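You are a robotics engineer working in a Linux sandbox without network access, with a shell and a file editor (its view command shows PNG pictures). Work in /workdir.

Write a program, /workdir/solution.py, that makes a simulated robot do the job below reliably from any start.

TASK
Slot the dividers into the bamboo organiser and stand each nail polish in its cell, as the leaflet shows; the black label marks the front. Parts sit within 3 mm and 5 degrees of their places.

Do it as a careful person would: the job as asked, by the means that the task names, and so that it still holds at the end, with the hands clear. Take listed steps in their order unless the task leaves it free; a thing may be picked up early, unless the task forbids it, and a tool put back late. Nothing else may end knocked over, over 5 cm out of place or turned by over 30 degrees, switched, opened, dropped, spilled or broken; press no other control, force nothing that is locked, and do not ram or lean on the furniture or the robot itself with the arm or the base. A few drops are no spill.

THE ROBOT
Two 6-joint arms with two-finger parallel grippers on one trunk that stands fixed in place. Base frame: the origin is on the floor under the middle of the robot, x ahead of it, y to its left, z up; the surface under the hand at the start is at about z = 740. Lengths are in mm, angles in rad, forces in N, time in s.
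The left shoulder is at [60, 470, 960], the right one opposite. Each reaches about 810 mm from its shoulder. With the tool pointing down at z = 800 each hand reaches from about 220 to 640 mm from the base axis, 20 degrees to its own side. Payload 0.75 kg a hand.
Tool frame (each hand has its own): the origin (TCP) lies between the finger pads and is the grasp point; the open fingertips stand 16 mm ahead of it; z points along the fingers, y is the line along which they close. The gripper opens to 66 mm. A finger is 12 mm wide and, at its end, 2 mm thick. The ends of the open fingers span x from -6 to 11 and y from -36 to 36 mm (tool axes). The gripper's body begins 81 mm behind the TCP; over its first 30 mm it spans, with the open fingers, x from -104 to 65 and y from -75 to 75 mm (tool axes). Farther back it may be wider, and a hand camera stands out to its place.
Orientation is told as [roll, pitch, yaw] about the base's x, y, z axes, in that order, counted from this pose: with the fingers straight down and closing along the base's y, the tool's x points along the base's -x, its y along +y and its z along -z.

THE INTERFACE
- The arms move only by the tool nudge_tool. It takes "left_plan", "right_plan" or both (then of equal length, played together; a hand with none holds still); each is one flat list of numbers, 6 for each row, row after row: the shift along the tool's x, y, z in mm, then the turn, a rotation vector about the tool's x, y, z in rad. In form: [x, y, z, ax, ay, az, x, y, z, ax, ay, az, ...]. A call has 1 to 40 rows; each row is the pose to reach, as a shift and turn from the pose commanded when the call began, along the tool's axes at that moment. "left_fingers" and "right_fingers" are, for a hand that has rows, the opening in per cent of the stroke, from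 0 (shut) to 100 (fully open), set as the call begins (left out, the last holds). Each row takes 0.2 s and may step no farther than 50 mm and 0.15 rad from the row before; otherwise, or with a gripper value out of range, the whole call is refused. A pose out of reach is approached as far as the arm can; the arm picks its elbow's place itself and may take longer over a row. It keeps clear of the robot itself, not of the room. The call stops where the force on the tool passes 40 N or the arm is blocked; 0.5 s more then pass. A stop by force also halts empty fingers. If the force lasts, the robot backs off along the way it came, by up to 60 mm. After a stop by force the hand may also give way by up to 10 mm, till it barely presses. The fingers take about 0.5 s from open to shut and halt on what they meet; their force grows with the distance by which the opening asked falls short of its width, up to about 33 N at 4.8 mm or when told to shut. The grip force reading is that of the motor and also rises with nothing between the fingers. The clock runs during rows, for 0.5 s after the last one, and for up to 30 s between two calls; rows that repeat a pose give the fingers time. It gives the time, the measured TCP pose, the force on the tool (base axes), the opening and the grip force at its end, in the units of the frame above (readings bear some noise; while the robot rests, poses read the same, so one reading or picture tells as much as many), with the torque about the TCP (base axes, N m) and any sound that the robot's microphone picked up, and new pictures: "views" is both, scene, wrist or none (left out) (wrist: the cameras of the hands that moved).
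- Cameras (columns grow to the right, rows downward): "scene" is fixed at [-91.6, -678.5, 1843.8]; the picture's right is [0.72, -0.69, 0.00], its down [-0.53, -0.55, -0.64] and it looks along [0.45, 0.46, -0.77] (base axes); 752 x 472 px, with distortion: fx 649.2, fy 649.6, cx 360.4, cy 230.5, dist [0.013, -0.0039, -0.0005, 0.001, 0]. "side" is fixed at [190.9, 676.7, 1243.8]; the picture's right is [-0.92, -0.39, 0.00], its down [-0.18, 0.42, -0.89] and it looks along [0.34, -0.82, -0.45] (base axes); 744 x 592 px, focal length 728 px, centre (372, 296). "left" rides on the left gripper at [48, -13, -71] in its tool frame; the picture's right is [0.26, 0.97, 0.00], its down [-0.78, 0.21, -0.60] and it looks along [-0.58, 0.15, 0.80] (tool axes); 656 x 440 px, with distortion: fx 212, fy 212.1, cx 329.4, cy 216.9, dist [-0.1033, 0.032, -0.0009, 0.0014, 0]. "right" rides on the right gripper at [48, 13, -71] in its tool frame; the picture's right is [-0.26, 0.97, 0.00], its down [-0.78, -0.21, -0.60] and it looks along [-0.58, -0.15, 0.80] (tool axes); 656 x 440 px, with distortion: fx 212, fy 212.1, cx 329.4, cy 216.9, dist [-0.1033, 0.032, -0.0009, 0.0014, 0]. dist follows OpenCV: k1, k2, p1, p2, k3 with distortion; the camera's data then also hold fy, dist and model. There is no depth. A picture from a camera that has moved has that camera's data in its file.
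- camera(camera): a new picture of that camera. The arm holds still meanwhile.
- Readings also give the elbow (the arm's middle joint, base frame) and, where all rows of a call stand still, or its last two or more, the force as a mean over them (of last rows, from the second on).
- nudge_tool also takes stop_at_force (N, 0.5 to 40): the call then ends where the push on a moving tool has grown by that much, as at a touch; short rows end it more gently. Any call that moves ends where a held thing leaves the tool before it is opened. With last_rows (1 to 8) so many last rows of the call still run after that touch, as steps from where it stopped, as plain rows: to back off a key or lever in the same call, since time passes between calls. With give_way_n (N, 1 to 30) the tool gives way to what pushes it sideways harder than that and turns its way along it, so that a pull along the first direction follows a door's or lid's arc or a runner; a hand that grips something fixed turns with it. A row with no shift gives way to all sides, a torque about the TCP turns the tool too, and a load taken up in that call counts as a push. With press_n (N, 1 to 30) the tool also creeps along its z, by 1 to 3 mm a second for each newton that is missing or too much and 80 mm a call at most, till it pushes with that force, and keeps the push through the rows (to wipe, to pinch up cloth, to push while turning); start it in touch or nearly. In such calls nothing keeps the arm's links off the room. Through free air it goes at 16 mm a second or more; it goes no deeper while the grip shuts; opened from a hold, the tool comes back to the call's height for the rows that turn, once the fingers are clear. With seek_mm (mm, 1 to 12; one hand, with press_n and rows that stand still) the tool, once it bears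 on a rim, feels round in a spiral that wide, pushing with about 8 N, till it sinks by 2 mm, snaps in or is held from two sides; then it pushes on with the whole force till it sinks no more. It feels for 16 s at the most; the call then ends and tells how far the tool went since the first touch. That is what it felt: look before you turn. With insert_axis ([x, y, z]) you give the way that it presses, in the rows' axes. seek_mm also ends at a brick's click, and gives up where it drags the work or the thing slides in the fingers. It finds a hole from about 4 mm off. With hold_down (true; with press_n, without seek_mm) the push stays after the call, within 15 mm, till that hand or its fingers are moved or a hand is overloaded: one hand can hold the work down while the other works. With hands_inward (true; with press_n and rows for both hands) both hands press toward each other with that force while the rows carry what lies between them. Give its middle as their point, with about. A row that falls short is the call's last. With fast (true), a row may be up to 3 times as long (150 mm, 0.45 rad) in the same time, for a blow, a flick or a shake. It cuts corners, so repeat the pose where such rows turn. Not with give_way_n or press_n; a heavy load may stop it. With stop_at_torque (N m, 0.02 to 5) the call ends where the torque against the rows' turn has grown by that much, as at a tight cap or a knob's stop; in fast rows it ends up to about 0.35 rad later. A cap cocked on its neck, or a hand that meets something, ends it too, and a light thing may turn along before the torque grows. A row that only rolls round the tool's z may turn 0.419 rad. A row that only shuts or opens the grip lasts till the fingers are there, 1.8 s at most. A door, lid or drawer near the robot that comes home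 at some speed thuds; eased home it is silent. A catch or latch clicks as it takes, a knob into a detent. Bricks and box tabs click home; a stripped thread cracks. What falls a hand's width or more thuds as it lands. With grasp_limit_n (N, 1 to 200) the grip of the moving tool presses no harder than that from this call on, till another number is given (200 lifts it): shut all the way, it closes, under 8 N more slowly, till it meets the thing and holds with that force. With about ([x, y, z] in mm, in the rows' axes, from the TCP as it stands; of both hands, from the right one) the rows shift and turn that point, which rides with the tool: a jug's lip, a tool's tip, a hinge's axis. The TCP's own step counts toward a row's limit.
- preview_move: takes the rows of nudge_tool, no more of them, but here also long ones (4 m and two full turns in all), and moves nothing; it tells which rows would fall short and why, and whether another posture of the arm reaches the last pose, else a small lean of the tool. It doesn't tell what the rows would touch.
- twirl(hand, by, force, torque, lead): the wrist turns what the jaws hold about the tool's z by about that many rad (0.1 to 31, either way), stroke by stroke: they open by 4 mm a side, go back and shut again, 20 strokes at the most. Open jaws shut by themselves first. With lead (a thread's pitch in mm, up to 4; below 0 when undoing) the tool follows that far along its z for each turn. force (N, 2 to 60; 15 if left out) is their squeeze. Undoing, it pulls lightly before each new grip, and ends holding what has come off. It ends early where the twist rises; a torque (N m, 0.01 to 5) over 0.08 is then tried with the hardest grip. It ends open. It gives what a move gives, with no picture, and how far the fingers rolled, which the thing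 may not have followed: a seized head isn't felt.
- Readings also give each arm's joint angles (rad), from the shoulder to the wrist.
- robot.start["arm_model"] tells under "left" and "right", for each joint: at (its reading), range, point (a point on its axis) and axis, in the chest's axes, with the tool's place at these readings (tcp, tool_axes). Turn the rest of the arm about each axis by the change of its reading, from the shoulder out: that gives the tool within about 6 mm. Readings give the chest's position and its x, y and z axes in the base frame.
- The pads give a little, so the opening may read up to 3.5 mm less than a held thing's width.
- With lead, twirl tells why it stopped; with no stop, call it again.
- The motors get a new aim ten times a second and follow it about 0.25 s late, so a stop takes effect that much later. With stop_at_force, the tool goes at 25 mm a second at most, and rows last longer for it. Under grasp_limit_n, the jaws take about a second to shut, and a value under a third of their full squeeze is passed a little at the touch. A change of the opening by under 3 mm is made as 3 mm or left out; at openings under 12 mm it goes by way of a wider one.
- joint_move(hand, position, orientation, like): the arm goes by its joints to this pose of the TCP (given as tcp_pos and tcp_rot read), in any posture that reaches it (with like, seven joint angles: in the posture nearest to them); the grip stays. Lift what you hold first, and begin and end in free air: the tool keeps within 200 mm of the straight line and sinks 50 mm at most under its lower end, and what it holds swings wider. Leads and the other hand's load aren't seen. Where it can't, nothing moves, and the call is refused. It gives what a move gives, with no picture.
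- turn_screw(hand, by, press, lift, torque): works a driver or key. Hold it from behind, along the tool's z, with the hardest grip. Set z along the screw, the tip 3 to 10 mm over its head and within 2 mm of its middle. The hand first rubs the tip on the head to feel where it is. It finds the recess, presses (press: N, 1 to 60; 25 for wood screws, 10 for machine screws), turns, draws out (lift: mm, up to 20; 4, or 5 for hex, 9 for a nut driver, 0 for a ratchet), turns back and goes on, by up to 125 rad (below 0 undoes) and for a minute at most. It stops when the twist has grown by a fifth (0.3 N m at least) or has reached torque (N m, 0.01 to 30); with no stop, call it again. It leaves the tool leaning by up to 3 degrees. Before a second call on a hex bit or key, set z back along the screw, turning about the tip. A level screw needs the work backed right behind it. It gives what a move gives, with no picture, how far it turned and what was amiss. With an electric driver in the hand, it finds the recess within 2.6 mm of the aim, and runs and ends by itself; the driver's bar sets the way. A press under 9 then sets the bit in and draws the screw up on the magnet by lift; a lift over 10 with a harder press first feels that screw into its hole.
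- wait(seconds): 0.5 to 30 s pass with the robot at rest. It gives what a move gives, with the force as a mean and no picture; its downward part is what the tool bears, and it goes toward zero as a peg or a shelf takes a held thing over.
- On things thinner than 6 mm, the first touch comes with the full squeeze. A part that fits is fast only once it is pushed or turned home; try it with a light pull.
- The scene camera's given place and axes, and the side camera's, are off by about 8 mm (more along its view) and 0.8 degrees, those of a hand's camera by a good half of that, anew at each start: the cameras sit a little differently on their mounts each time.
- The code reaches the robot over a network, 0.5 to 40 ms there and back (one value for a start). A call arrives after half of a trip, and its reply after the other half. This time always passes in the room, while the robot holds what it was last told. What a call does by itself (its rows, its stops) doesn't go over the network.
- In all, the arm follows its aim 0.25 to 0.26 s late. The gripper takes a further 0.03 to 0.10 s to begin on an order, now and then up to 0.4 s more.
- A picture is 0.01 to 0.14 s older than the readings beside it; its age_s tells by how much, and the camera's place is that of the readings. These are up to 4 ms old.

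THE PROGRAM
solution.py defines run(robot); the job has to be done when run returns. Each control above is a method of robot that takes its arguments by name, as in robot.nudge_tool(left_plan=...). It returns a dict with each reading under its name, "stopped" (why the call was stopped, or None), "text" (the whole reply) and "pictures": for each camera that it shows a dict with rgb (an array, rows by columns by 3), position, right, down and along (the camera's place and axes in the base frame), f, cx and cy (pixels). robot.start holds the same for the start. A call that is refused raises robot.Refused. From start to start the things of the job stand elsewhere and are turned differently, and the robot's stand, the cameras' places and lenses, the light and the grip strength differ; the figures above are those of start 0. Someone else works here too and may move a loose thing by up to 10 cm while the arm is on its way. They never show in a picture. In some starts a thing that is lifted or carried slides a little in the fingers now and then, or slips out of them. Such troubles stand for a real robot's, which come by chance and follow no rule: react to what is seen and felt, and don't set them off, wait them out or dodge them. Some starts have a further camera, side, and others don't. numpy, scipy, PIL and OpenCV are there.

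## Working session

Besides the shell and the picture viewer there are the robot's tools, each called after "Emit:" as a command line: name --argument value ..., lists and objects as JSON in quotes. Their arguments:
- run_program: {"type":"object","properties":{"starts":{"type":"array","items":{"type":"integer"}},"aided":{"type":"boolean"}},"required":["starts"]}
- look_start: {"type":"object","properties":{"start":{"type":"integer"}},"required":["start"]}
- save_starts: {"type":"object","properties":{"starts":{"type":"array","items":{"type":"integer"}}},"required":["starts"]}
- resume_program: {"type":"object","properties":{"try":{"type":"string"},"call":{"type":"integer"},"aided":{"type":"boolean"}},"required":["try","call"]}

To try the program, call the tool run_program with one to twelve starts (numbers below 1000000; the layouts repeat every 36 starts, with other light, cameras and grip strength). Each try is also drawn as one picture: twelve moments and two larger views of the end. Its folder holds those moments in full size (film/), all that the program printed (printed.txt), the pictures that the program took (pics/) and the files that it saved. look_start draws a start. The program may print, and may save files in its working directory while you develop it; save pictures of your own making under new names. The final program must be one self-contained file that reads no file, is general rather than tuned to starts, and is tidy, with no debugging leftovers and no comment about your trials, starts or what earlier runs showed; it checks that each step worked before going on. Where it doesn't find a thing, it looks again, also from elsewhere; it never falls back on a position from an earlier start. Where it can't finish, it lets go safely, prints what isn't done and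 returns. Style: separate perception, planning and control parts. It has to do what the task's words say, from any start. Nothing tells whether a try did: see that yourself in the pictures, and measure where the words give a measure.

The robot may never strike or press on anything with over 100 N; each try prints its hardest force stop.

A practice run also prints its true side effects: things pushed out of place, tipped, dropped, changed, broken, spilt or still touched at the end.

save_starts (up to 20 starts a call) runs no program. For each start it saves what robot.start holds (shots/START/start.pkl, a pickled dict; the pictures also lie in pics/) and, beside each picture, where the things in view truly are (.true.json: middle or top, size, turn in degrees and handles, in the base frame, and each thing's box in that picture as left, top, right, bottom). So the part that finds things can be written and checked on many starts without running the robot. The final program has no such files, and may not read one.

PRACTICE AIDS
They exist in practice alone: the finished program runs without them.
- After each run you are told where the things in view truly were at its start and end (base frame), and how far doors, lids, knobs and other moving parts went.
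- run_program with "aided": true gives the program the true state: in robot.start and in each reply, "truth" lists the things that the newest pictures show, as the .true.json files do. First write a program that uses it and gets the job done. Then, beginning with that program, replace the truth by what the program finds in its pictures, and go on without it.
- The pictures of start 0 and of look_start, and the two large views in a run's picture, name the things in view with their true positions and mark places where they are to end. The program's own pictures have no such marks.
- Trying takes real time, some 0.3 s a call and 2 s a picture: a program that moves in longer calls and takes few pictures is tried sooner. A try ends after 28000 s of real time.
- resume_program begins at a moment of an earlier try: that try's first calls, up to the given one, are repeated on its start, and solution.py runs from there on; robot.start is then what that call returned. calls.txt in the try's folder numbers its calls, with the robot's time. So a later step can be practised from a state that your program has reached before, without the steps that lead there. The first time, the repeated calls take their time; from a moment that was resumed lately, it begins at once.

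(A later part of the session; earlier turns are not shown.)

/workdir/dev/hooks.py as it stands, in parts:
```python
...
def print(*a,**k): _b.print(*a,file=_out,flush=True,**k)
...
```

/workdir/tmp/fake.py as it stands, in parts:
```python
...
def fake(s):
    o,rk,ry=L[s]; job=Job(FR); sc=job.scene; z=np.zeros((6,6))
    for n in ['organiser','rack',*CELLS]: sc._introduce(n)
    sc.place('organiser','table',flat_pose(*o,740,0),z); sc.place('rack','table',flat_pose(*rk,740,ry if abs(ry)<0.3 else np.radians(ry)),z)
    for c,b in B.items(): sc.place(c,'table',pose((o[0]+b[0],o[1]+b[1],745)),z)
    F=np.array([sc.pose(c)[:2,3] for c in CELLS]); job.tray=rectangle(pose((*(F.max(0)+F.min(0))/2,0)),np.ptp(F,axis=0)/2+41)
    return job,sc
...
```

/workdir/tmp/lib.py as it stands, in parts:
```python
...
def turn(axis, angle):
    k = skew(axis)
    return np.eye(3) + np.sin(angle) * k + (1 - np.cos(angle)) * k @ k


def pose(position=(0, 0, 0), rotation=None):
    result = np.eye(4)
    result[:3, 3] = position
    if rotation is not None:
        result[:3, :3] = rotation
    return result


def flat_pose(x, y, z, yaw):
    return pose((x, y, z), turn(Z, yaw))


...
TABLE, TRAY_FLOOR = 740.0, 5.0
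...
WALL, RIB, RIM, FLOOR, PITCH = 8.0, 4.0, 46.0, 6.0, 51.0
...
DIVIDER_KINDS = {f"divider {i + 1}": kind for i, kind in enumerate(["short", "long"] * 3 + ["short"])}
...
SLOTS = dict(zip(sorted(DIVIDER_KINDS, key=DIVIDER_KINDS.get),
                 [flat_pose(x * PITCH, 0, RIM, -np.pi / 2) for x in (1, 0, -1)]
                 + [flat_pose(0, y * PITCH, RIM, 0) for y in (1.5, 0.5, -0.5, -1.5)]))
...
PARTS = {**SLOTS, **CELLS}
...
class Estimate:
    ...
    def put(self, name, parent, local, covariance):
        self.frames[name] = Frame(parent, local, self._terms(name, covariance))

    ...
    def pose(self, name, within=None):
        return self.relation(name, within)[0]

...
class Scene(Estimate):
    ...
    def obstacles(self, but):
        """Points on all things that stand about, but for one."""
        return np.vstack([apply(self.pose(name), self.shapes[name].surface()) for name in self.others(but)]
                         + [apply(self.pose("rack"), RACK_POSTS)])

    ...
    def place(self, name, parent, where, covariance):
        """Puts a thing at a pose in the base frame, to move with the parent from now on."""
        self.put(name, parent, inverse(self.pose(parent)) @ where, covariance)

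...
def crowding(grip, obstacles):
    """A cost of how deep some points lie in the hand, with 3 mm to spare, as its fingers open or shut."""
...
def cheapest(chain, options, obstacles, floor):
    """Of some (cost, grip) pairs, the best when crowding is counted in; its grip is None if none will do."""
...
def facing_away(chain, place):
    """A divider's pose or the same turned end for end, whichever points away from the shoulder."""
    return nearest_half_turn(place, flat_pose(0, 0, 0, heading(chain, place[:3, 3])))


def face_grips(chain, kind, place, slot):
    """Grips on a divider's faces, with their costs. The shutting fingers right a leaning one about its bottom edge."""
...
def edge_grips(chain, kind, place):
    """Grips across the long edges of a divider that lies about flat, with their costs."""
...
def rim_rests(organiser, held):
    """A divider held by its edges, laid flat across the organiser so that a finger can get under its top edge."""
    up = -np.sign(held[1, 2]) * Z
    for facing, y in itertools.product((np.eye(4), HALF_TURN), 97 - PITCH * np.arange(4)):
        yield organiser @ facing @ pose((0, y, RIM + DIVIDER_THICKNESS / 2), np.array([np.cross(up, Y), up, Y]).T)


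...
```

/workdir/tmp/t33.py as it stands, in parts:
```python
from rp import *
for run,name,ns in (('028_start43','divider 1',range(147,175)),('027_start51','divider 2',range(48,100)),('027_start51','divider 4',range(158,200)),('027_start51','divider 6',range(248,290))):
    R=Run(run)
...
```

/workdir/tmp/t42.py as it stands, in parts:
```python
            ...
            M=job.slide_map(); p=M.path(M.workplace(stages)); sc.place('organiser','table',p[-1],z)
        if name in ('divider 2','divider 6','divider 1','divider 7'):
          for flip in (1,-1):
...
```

```bash
cd /workdir/tmp; cat > t43.py <<'E'
from fake import *
z=np.zeros((6,6))
job,sc=fake(26); ch=sc.chains
for org,name in (((328,-88,20),'divider 2'),((368,-144,-65),'divider 1')):
    sc.place('organiser','table',flat_pose(*org[:2],740,np.radians(org[2])),z)
    if name=='divider 1':
        for n in ('divider 2','divider 4','divider 6'): sc.put(n,'organiser',PARTS[n],z)
    held=np.eye(4); held[1,2]=1
    for r in rim_rests(sc.pose('organiser'),held):
        slot=facing_away(ch['left'],sc.pose('organiser')@SLOTS[name])
        c,g=cheapest(ch['left'],face_grips(ch['left'],DIVIDER_KINDS[name],r,slot),sc.obstacles(name),TABLE+FLOOR)
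        flat=r@pose(-Z*20,turn(X,-np.copysign(np.pi/2,r[2,1])))
        e=cheapest(ch['left'],edge_grips(ch['left'],DIVIDER_KINDS[name],r),sc.obstacles(name),TABLE+FLOOR)[0]
        print(name,r[:3,3],r[:3,2],'scoop',round(c) if g else None, g and round(crowding(g,sc.obstacles(name))),'edge',e)
E
python t43.py
```

```text
divider 2 [294.82   3.15 788.5 ] [-0.34  0.94  0.  ] scoop 357 48 edge 188.70832590200376
divider 2 [312.27 -44.77 788.5 ] [-0.34  0.94  0.  ] scoop 247 0 edge 219.28622607226086
divider 2 [329.71 -92.7  788.5 ] [-0.34  0.94  0.  ] scoop 76 0 edge inf
divider 2 [ 347.15 -140.62  788.5 ] [-0.34  0.94  0.  ] scoop 76 0 edge inf
divider 2 [ 361.18 -179.15  788.5 ] [ 0.34 -0.94  0.  ] scoop None None edge inf
divider 2 [ 343.73 -131.23  788.5 ] [ 0.34 -0.94  0.  ] scoop None None edge inf
divider 2 [326.29 -83.3  788.5 ] [ 0.34 -0.94  0.  ] scoop None None edge 232.99509348207147
divider 2 [308.85 -35.38 788.5 ] [ 0.34 -0.94  0.  ] scoop None None edge 188.70963993329713
divider 1 [ 455.91 -103.01  788.5 ] [0.91 0.42 0.  ] scoop 281 56 edge 211.01814351611625
divider 1 [ 409.69 -124.56  788.5 ] [0.91 0.42 0.  ] scoop 275 81 edge 205.19970788055863
divider 1 [ 363.47 -146.11  788.5 ] [0.91 0.42 0.  ] scoop 236 120 edge 204.80075421572823
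divider 1 [ 317.25 -167.67  788.5 ] [0.91 0.42 0.  ] scoop 192 78 edge 205.30051269659094
divider 1 [ 280.09 -184.99  788.5 ] [-0.91 -0.42  0.  ] scoop None None edge 205.31025826877982
divider 1 [ 326.31 -163.44  788.5 ] [-0.91 -0.42  0.  ] scoop 245 125 edge 204.81058292252132
divider 1 [ 372.53 -141.89  788.5 ] [-0.91 -0.42  0.  ] scoop 206 97 edge 205.18993225438763
divider 1 [ 418.75 -120.33  788.5 ] [-0.91 -0.42  0.  ] scoop 193 83 edge 210.81110534293214
```

```bash
cd /workdir && wc -l src/* && cat dev/opts.json && cat src/00_head* src/10_geometry* src/20_models*
```

```text
     7 src/00_head.py
   211 src/10_geometry.py
   240 src/20_models.py
   316 src/30_vision.py
   103 src/40_estimate.py
   250 src/50_scene.py
   244 src/60_planning.py
   138 src/65_places.py
   200 src/70_control.py
   237 src/80_worker.py
   320 src/90_job.py
  2266 total
{"slide":0,"survey":1}
"""Slots seven dividers into a bamboo organiser and stands seven nail polishes in their cells.

The hands' cameras find the organiser, the rack of dividers and the bottles. Edge models of these are fitted to
the pictures, and one Kalman filter turns the fits into the parts' poses and the soft arms' true poses. Both hands
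slide the organiser within easy reach, the left hand puts the dividers in, the right hand the bottles, and both
slide it back. Each step is checked in pictures and tried again if it fails; dropped parts are looked for.
"""
import collections
import itertools

import cv2
import numpy as np
from scipy.sparse import coo_matrix
from scipy.sparse.csgraph import dijkstra
from scipy.spatial import cKDTree
from scipy.spatial.transform import Rotation

# --------------------------------------------------------------------------------------------------
# Geometry: poses are 4 x 4 matrices, twists are [shift, rotation vector], lengths are in mm.
# --------------------------------------------------------------------------------------------------

X, Y, Z = np.eye(3)
DOWNWARD, HALF_TURN = np.diag([-1.0, 1.0, -1.0]), np.diag([-1.0, -1.0, 1.0, 1.0])


def unit(vectors):
    vectors = np.asarray(vectors, float)
    return vectors / np.maximum(np.linalg.norm(vectors, axis=-1, keepdims=True), 1e-9)


def wrap(angle):
    return (angle + np.pi) % (2 * np.pi) - np.pi


def skew(v):
    return np.array([[0, -v[2], v[1]], [v[2], 0, -v[0]], [-v[1], v[0], 0.0]])


def turn(axis, angle):
    k = skew(axis)
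    return np.eye(3) + np.sin(angle) * k + (1 - np.cos(angle)) * k @ k


def pose(position=(0, 0, 0), rotation=None):
    result = np.eye(4)
    result[:3, 3] = position
    if rotation is not None:
        result[:3, :3] = rotation
    return result


def flat_pose(x, y, z, yaw):
    return pose((x, y, z), turn(Z, yaw))


def yaw_of(place):
    return np.arctan2(place[1, 0], place[0, 0])


def inverse(place):
    return pose(-place[:3, :3].T @ place[:3, 3], place[:3, :3].T)


def apply(place, points):
    return np.asarray(points, float) @ place[:3, :3].T + place[:3, 3]


def shifted(place, shift):
    return pose(place[:3, 3] + shift, place[:3, :3])


def twist_pose(twist):
    return pose(twist[:3], turn(unit(twist[3:]), np.linalg.norm(twist[3:])))


def pose_twist(place):
    return np.r_[place[:3, 3], Rotation.from_matrix(place[:3, :3]).as_rotvec()]


def gap(start, end):
    """The shift and the turn from one pose to another, along the axes of their common frame."""
    return np.r_[end[:3, 3] - start[:3, 3], Rotation.from_matrix(end[:3, :3] @ start[:3, :3].T).as_rotvec()]


def distance(start, end, lever=200.0):
    """How far apart two poses are, a turn counting as the way it makes at the end of a lever."""
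    return np.linalg.norm(gap(start, end) * np.repeat([1, lever], 3))


def blend(start, end, part):
    step = gap(start, end) * part
    return pose(start[:3, 3] + step[:3], twist_pose(step)[:3, :3] @ start[:3, :3])


def turn_about(point, axis, angle):
    rotation = turn(axis, angle)
    return pose(point - rotation @ point, rotation)


def nearest_half_turn(place, reference):
    """The pose, or the same turned by half a turn about its z, whichever is nearer to the reference."""
    return place if place[:3, 0] @ reference[:3, 0] >= 0 else place @ HALF_TURN


def rectangle(place, half):
    return apply(place, [(x * half[0], y * half[1], 0) for x, y in ((1, 1), (-1, 1), (-1, -1), (1, -1))])[:, :2]


def lattice(low, high, spacing):
    """Points that fill a box."""
    size = np.subtract(high, low)
    counts = np.maximum(np.rint(size / spacing), 1).astype(int)
    return low + (np.indices(counts).reshape(3, -1).T + 0.5) / counts * size


def adjoint(place):
    rotation = place[:3, :3]
    return np.block([[rotation, skew(place[:3, 3]) @ rotation], [np.zeros((3, 3)), rotation]])


def spread(shift, degrees):
    """The covariance of a twist with these standard deviations."""
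    return np.diag(np.r_[np.broadcast_to(shift, 3), np.radians(np.broadcast_to(degrees, 3))] ** 2)


def tool_pose(position, yaw, tilt=0.0):
    """The tool pointing down, its tip swung by tilt toward the heading yaw."""
    return pose(position, turn(Z, yaw) @ DOWNWARD @ turn(Y, -tilt))


class Chain:
    """The kinematics of one arm."""

    JOINTS = [0, 1, 3, 4, 5, 6]
    LEVER = np.r_[1, 1, 1, 200, 200, 200]
    MARGIN = np.array([0.1, 0.035, 0.3, 0.1, 0.06, 0.1])

    def __init__(self, model, chest):
        self.zero = np.array(model["at"])[self.JOINTS]
        self.low, self.high = np.array(model["range"])[self.JOINTS].T
        self.points = apply(chest, np.array(model["point"])[self.JOINTS])
        self.axes = unit(np.array(model["axis"])[self.JOINTS] @ chest[:3, :3].T)
        self.home = chest @ pose(model["tcp"], Rotation.from_matrix(np.array(model["tool_axes"]).T).as_matrix())
        self.shoulder = self.points[1]
        self.wrist = apply(inverse(self.home), self.points[4])
        upper_arm = turn(self.axes[1], self.high[1] - 0.08 - self.zero[1]) @ (self.points[2] - self.shoulder)
        self.lowest_elbow = np.array([np.hypot(*upper_arm[:2]), upper_arm[2]])
        self.forearm = np.linalg.norm(self.points[4] - self.points[2])

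    def forward(self, angles):
        """The tool's pose, and the joints' twists in the base frame as columns."""
        place, twists = np.eye(4), np.zeros((6, 6))
        for i, (axis, point, angle) in enumerate(zip(self.axes, self.points, angles - self.zero)):
            twists[3:, i] = place[:3, :3] @ axis
            twists[:3, i] = skew(apply(place, point)) @ twists[3:, i]
            place = place @ turn_about(point, axis, angle)
        return place @ self.home, twists

    def refine(self, angles, position):
        """Coarse joint readings, changed as little as brings the tool to a finely read position."""
        place, twists = self.forward(angles)
        return angles + np.linalg.pinv((adjoint(pose(-place[:3, 3])) @ twists)[:3]) @ (position - place[:3, 3])

    def solve(self, goal, angles):
        """The joint angles near the given ones that reach the goal, or None."""
        angles = np.array(angles, float)
        for _ in range(40):
            place, twists = self.forward(angles)
            error = gap(place, goal) * self.LEVER
            if np.abs(error).max() < 0.01:
                inside = (angles > self.low + self.MARGIN).all() and (angles < self.high - self.MARGIN).all()
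                return angles if inside else None
            jacobian = adjoint(pose(-place[:3, 3])) @ twists * self.LEVER[:, None]
            step = np.linalg.solve(jacobian.T @ jacobian + np.eye(6), jacobian.T @ error)
            angles += step * min(1.0, 0.35 / np.abs(step).max())
        return None

    def posture(self, goal):
        """Elbow-up joint angles for the goal, or None."""
        offset = apply(goal, self.wrist) - self.shoulder
        zero_heading = np.arctan2(*np.cross(self.axes[1], Z)[1::-1])
        for flip in (0, np.pi):
            waist = wrap(self.zero[0] + (np.arctan2(offset[1], offset[0]) - zero_heading + flip) * self.axes[0][2])
            seed = np.array([waist, 0.0, 1.3, 0.0, 1.3, 0.0])
            place = self.forward(seed)[0]
            if (place[:3, 3] - self.shoulder)[:2] @ offset[:2] > 0:
                seed[5] = yaw_of(inverse(goal) @ place)
                return self.solve(goal, seed)
        return None

    def is_easy(self, goal):
        """Whether the goal is reached with the wrist well bent and not rolled far."""
        angles = self.posture(goal)
        return angles is not None and angles[4] > 0.25 and abs(angles[3]) < 1.4 and abs(angles[5]) < 2.8

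    def line(self, start, end, step):
        """Poses on a straight line, closer at its ends. Where turning evenly would wring the wrist, they turn as the joints do."""
        def parts(length):
            return (1 - np.cos(np.linspace(0, np.pi, int(1.5 * length / step) + 3)[1:])) / 2

        poses = [blend(start, end, part) for part in parts(distance(start, end))]
        first, last = self.posture(start), self.posture(end)
        swing = 0 if first is None or last is None else np.abs(last - first).max()
        if swing < 1.2 or all(map(self.is_easy, poses)) and np.abs(np.diff([first, *map(self.posture, poses)], axis=0)).max() < 0.5:
            return poses
        return [pose(blend(start, end, part)[:3, 3], self.forward(first + (last - first) * part)[0][:3, :3])
                for part in parts(max(distance(start, end), 200 * swing))]

    def excess(self, radius, height):
        """How far a wrist so far out from the shoulder and over it is beyond what elbow and shoulder allow."""
        by_elbow = np.hypot(radius, height) - 0.989 * (np.linalg.norm(self.lowest_elbow) + self.forearm)
        by_shoulder = np.hypot(np.maximum(radius - self.lowest_elbow[0], 0), np.minimum(height - self.lowest_elbow[1], 0))
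        return np.maximum(by_elbow, by_shoulder - self.forearm)

    def overreach(self, tools):
        """How far these poses of the tool are beyond reach; below zero within it."""
        wrist = tools[..., :3, :3] @ self.wrist + tools[..., :3, 3] - self.shoulder
        return self.excess(np.linalg.norm(wrist[..., :2], axis=-1), wrist[..., 2])
# --------------------------------------------------------------------------------------------------
# Models: the parts, the hand and the leaflet's plan.
# The organiser's frame lies on the table under its middle, with x from the label to the back.
# A divider's frame is the middle of its top edge, with x along it. A bottle's is its foot.
# --------------------------------------------------------------------------------------------------

TABLE, TRAY_FLOOR = 740.0, 5.0
ORGANISER_HALF = np.array([111.5, 137.0])
WALL, RIB, RIM, FLOOR, PITCH = 8.0, 4.0, 46.0, 6.0, 51.0
DIVIDER_HALF = {"long": 128.5, "short": 103.0}
DIVIDER_HEIGHT, DIVIDER_THICKNESS, NOTCH, NOTCH_MOUTH = 40.0, 5.0, 5.7, 8.0
DIVIDER_KINDS = {f"divider {i + 1}": kind for i, kind in enumerate(["short", "long"] * 3 + ["short"])}
RACK_HALF = np.array([140.0, 120.0])
RACK_PLACES = {name: pose((0, (i - 3) * 33, TRAY_FLOOR + DIVIDER_HEIGHT)) for i, name in enumerate(DIVIDER_KINDS)}
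RACK_POSTS = np.array([(x, place[1, 3] + y, 18) for place in RACK_PLACES.values() for x in (-58, -46, 46, 58) for y in (-6, 6)])
BODY_RADIUS, CAP_RADIUS, CAP_MIDDLE, BOTTLE_HEIGHT = 18.0, 9.0, 60.0, 78.0
BOTTLE_PROFILE = np.array([(0, 0.3), (17.9, 0.3), (17.9, 33.5), (16.7, 36.3), (9.7, 42), (8.4, 77.8), (0, 77.9)])
FULL_OPENING, PAD_MIDDLE = 66.0, np.array([3.0, 0, 8])

# The leaflet: long dividers first, then the short ones, then the bottles.
SLOTS = dict(zip(sorted(DIVIDER_KINDS, key=DIVIDER_KINDS.get),
                 [flat_pose(x * PITCH, 0, RIM, -np.pi / 2) for x in (1, 0, -1)]
                 + [flat_pose(0, y * PITCH, RIM, 0) for y in (1.5, 0.5, -0.5, -1.5)]))
CELLS = {colour: pose((x * PITCH, y * PITCH, FLOOR)) for colour, x, y in (
    ("red", 1.5, 2), ("orange", 1.5, 1), ("yellow", 1.5, 0), ("green", 1.5, -1), ("blue", 1.5, -2),
    ("pink", -0.5, 1), ("purple", -0.5, -1))}
PARTS = {**SLOTS, **CELLS}

# Hue, its tolerance (degrees) and the least saturation; and the same where a picture is overexposed.
TINTS = {"red": (2, 10, 0.5), "orange": (21, 9, 0.52), "yellow": (49, 10, 0.5), "green": (128, 28, 0.3),
         "blue": (218, 18, 0.42), "purple": (273, 22, 0.3), "pink": (336, 14, 0.15), "bamboo": (38, 22, 0.22)}
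GLARING_TINTS = {"orange": (34, 9, 0.5), "yellow": (57, 9, 0.3), "pink": (316, 22, 0.1), "bamboo": (54, 14, 0.14)}

# Kinds of edge: of a lit top face, against what lies behind, of a notch, of wood on the lining, of a finger, of a bottle.
TOP, OUTLINE, CUT, BORDER, DARK, PAINT = range(6)


def title(name):
    return f"the {name} bottle" if name in CELLS else f"{DIVIDER_KINDS[name]} {name}" if name in SLOTS else f"the {name}"


def middle_of(name):
    return Z * (BOTTLE_HEIGHT if name in CELLS else -DIVIDER_HEIGHT) / 2


class Shape:
    """Boxes that hide what lies behind them, and points on the edges that a picture shows."""

    def __init__(self):
        self.boxes, self.rows = np.zeros((0, 2, 3)), np.zeros((0, 13))

    def box(self, corner, opposite):
        self.boxes = np.concatenate([self.boxes, np.sort([corner, opposite], axis=0)[None]])

    def edge(self, start, end, face, outward, kind):
        """Points 1 mm apart on the edge where a face with this normal ends toward outward."""
        start, end = np.array(start, float), np.array(end, float)
        count = max(1, int(np.linalg.norm(end - start) - 1))
        along = unit(end - start)
        points = (start + end) / 2 + along * (np.arange(count) - (count - 1) / 2)[:, None]
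        self.rows = np.vstack([self.rows, np.c_[points, np.tile(np.r_[along, face, outward, kind], (count, 1))]])

    def edges(self, eye):
        """The rows of the edge points that are turned toward the eye."""
        to_eye, kind = unit(eye - self.rows[:, :3]), self.rows[:, 12]
        facing, outer_facing = (to_eye * self.rows[:, 6:9]).sum(1), (to_eye * self.rows[:, 9:12]).sum(1)
        return self.rows[(facing > np.where(kind == CUT, 0.2, 0.03)) & ((kind != OUTLINE) | (outer_facing < 0.02)) | (kind == DARK)]

    def surface(self):
        """Points on the shape that a hand has to keep clear of."""
        return self.rows[::4, :3]

    def filling(self, spacing):
        return np.vstack([lattice(low, high, spacing) for low, high in self.boxes])

    def hides(self, eye, points):
        ray = points - eye
        ray[np.abs(ray) < 1e-9] = 1e-9
        crossings = (self.boxes[None] - eye) / ray[:, None, None, :]
        enter, leave = crossings.min(2).max(2), crossings.max(2).min(2)
        return ((enter < leave) & (enter < 1) & (leave > 0)).any(1)


class BottleShape(Shape):
    """A solid of revolution, whose outline depends on where it is seen from."""

    def __init__(self, colour):
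        super().__init__()
        self.colour = colour

    @staticmethod
    def radius(height):
        return np.interp(height, *BOTTLE_PROFILE[1:-1].T[::-1], 0, 0)

    def edges(self, eye):
        outline, rings = Shape(), []
        bearing, distance = np.arctan2(eye[1], eye[0]), np.hypot(eye[0], eye[1])
        normals = unit(np.diff(BOTTLE_PROFILE, axis=0)[:, ::-1] * (1, -1))
        for start, end, (out, up) in zip(BOTTLE_PROFILE[1:-2], BOTTLE_PROFILE[2:-1], normals[1:-1]):
            cosine = (start[0] * out + (start[1] - eye[2]) * up) / (out * distance + 1e-9)
            for side in (-1, 1) if abs(cosine) < 0.95 else ():
                radial = turn(Z, bearing + side * np.arccos(cosine)) @ X
                outline.edge(radial * start[0] + Z * start[1], radial * end[0] + Z * end[1], 0 * Z, radial * out + Z * up, PAINT)
        for (radius, height), below, above in zip(BOTTLE_PROFILE[1:-1], normals, normals[1:]):
            angles = np.arange(0, 2 * np.pi, 1 / radius)
            radial = np.c_[np.cos(angles), np.sin(angles), 0 * angles]
            points, faces = radial * radius + Z * height, [radial * out + Z * up for out, up in (below, above)]
            seen = [((eye - points) * face).sum(1) > 0 for face in faces]
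            keep = (seen[0] != seen[1]) | seen[1] & (height > BOTTLE_HEIGHT - 1) & (unit(eye - Z * height)[2] > 0.3)
            outward = np.where((seen[0] & seen[1])[:, None], radial, unit(faces[0] + faces[1]))
            rings.append(np.c_[points, np.cross(Z, radial), 0 * points, outward, 0 * angles + PAINT][keep])
        return np.vstack([outline.rows] + rings)

    def surface(self):
        heights = np.r_[1, 17, 34, 48:BOTTLE_HEIGHT:9.8]
        return np.array([turn(Z, angle) @ (self.radius(z), 0, z) for z in heights for angle in np.arange(0, 6.2, np.pi / 5)])

    def filling(self, spacing):
        points = lattice((-BODY_RADIUS, -BODY_RADIUS, 0), (BODY_RADIUS, BODY_RADIUS, BOTTLE_HEIGHT), spacing)
        return points[np.hypot(points[:, 0], points[:, 1]) < self.radius(points[:, 2])]

    def hides(self, eye, points):
        way = unit(eye - points)
        nearest = np.clip(((Z * BOTTLE_HEIGHT / 2 - points) * way).sum(1), 40, np.linalg.norm(eye - points, axis=1))
        samples = points[:, None] + way[:, None] * (nearest[:, None] + np.arange(-39, 42, 2.0))[..., None]
        return (np.hypot(samples[..., 0], samples[..., 1]) < self.radius(samples[..., 2])).any(1)


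def between_slots(half, centres, width):
    ends = [-half] + [centre + side * width / 2 for centre in centres for side in (-1, 1)] + [half]
    return list(zip(ends[::2], ends[1::2]))


def grid_lines(count):
    return (np.arange(count) - (count - 1) / 2) * PITCH


def organiser_shape():
    shape = Shape()
    for axis, side in itertools.product((0, 1), (-1, 1)):
        out, along = np.eye(3)[axis] * side, np.eye(3)[1 - axis]
        span = along * ORGANISER_HALF[1 - axis]
        outer, groove, inner = (out * (ORGANISER_HALF[axis] - depth) for depth in (0, WALL, WALL + RIB))
        shape.box(outer - span, groove + span + Z * RIM)
        shape.edge(outer - span + Z * RIM, outer + span + Z * RIM, Z, out, TOP)
        shape.edge(outer - span + Z * 2, outer + span + Z * 2, out, -Z, OUTLINE)
        ribs = between_slots(ORGANISER_HALF[1 - axis] - WALL - RIB, grid_lines(4 - axis), NOTCH_MOUTH)
        for i, (start, end) in enumerate(np.array(ribs)[..., None] * along):
            shape.box(inner + start, groove + end + Z * RIM)
            shape.edge(inner + start + Z * RIM, inner + end + Z * RIM, Z, -out, TOP)
            shape.edge(inner + start + Z * FLOOR, inner + end + Z * FLOOR, -out, -Z, BORDER)
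            if i > 0:
                shape.edge(inner + start + Z * RIM, groove + start + Z * RIM, Z, -along, TOP)
            if i < len(ribs) - 1:
                shape.edge(inner + end + Z * RIM, groove + end + Z * RIM, Z, along, TOP)
    return shape


def divider_shape(kind):
    """Long dividers are notched from above, short ones from below."""
    shape = Shape()
    half, y, height = DIVIDER_HALF[kind], DIVIDER_THICKNESS / 2, DIVIDER_HEIGHT
    upper, lower = (grid_lines(4), []) if kind == "long" else ([], grid_lines(3))
    for notches, top in ((upper, 0), (lower, -height / 2)):
        for start, end in between_slots(half, notches, NOTCH):
            shape.box((start, -y, top - height / 2), (end, y, top))
    for side in (-1, 1):
        for start, end in between_slots(half, upper, NOTCH_MOUTH):
            shape.edge((start, side * y, 0), (end, side * y, 0), Z, side * Y, TOP)
            x = end if side > 0 else start
            shape.edge((x, -y, 0), (x, y, 0), Z, side * X, TOP)
        for start, end in between_slots(half, lower, NOTCH_MOUTH):
            shape.edge((start, side * y, -height), (end, side * y, -height), side * Y, -Z, OUTLINE)
        for way in (-1, 1):
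            corner = (way * half, side * y, 2 - height), (way * half, side * y, 0)
            shape.edge(*corner, side * Y, way * X, CUT)
            shape.edge(*corner, way * X, side * Y, OUTLINE)
            for notches, start in ((upper, -2), (lower, 2 - height)):
                for x in np.add(notches, way * NOTCH / 2):
                    shape.edge((x, side * y, start), (x, side * y, -height / 2), side * Y, -way * X, CUT)
    return shape


def fallen_shape(upright):
    """Of a divider that lies or leans, the outline of its lit face is what shows."""
    shape = Shape()
    rows = np.vstack([upright.rows, upright.rows[upright.rows[:, 12] == TOP][:, np.r_[0:6, 9:12, 6:9, 12]]])
    shape.boxes, shape.rows = upright.boxes, rows[np.abs(rows[:, 7]) > 0.5]
    shape.rows[shape.rows[:, 12] == OUTLINE, 12] = TOP
    return shape


def joined(parts):
    """One shape from (shape, pose) pairs that are turned by about whole right angles."""
    whole = Shape()
    for shape, place in parts:
        rows = shape.rows.copy()
        rows[:, :12] = (rows[:, :12].reshape(-1, 3) @ place[:3, :3].T).reshape(-1, 12)
        rows[:, :3] += place[:3, 3]
        whole.rows = np.vstack([whole.rows, rows])
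        for corners in shape.boxes:
            whole.box(*apply(place, corners))
    return whole


# One finger in the tool frame, y counted from its inner face: two convex hulls; its outline and its cut-out.
FINGER_HULLS = [np.array(corners, float) for corners in (
    [(8.4, 0, 15.6), (-1.4, 0, 15.5), (8.4, 2.3, 14.8), (20, 27, -42), (22, 3, -42), (-26, 7, -53), (-22, 22, -53)],
    [(31, 3, -51), (31, 26, -51), (24, 26, -42), (32, 28, -59), (28, 28, -67), (-26, 6, -53), (-26, 6, -68),
     (22, 3, -70), (22, 30, -70)])]
FINGER_OUTLINE = [((8.58, 2.25, 14.66), (17.18, 20.85, -28.17), Y), ((-0.59, -0.26, 15.62), (-23.66, 6.15, -47.47), -X),
                  ((8.45, -0.04, 14.72), (-1.32, -0.25, 14.35), Z), ((0.98, 2.21, -6.82), (-16.34, 7.01, -54.76), -X),
                  ((-15.72, 7.22, -56.8), (-4.31, 7.31, -56.81), -Z), ((3.05, 2.32, -6.76), (6.0, 3.88, -22.09), X)]


def finger_shape(opening):
    shape = Shape()
    for side, (start, end, outward) in itertools.product((-1, 1), FINGER_OUTLINE):
        start, end = ((np.array(point) + Y * opening / 2) * (1, side, 1) for point in (start, end))
        shape.edge(start, end, np.zeros(3), outward * (1, side, 1), DARK)
    return shape


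def hand_shape(opening):
    """Generous boxes round the fingers, the gripper's body, its camera and the wrist."""
    shape = Shape()
    for side, (back, front, thickness, high, low) in itertools.product((-1, 1), (
            (-7, 13, 6, 7, 17), (-10, 15, 11, -6, 7), (-14, 18, 16, -18, -6), (-16, 19, 19, -25, -18), (-18, 21, 22, -32, -25),
            (-26, 34, 32, -81, -32))):
        shape.box((back, side * (opening / 2 - 1), high), (front, side * (opening / 2 + thickness), low))
    shape.box((-42, -77, -125), (42, 77, -78))
    shape.box((30, -28, -105), (70, 28, -66))
    shape.box((-122, -28, -160), (-30, 28, -92))
    shape.box((-45, -45, -260), (45, 45, -120))
    return shape


ORGANISER = organiser_shape()
DIVIDERS = {kind: divider_shape(kind) for kind in DIVIDER_HALF}
FALLEN_DIVIDERS = {kind: fallen_shape(shape) for kind, shape in DIVIDERS.items()}
```

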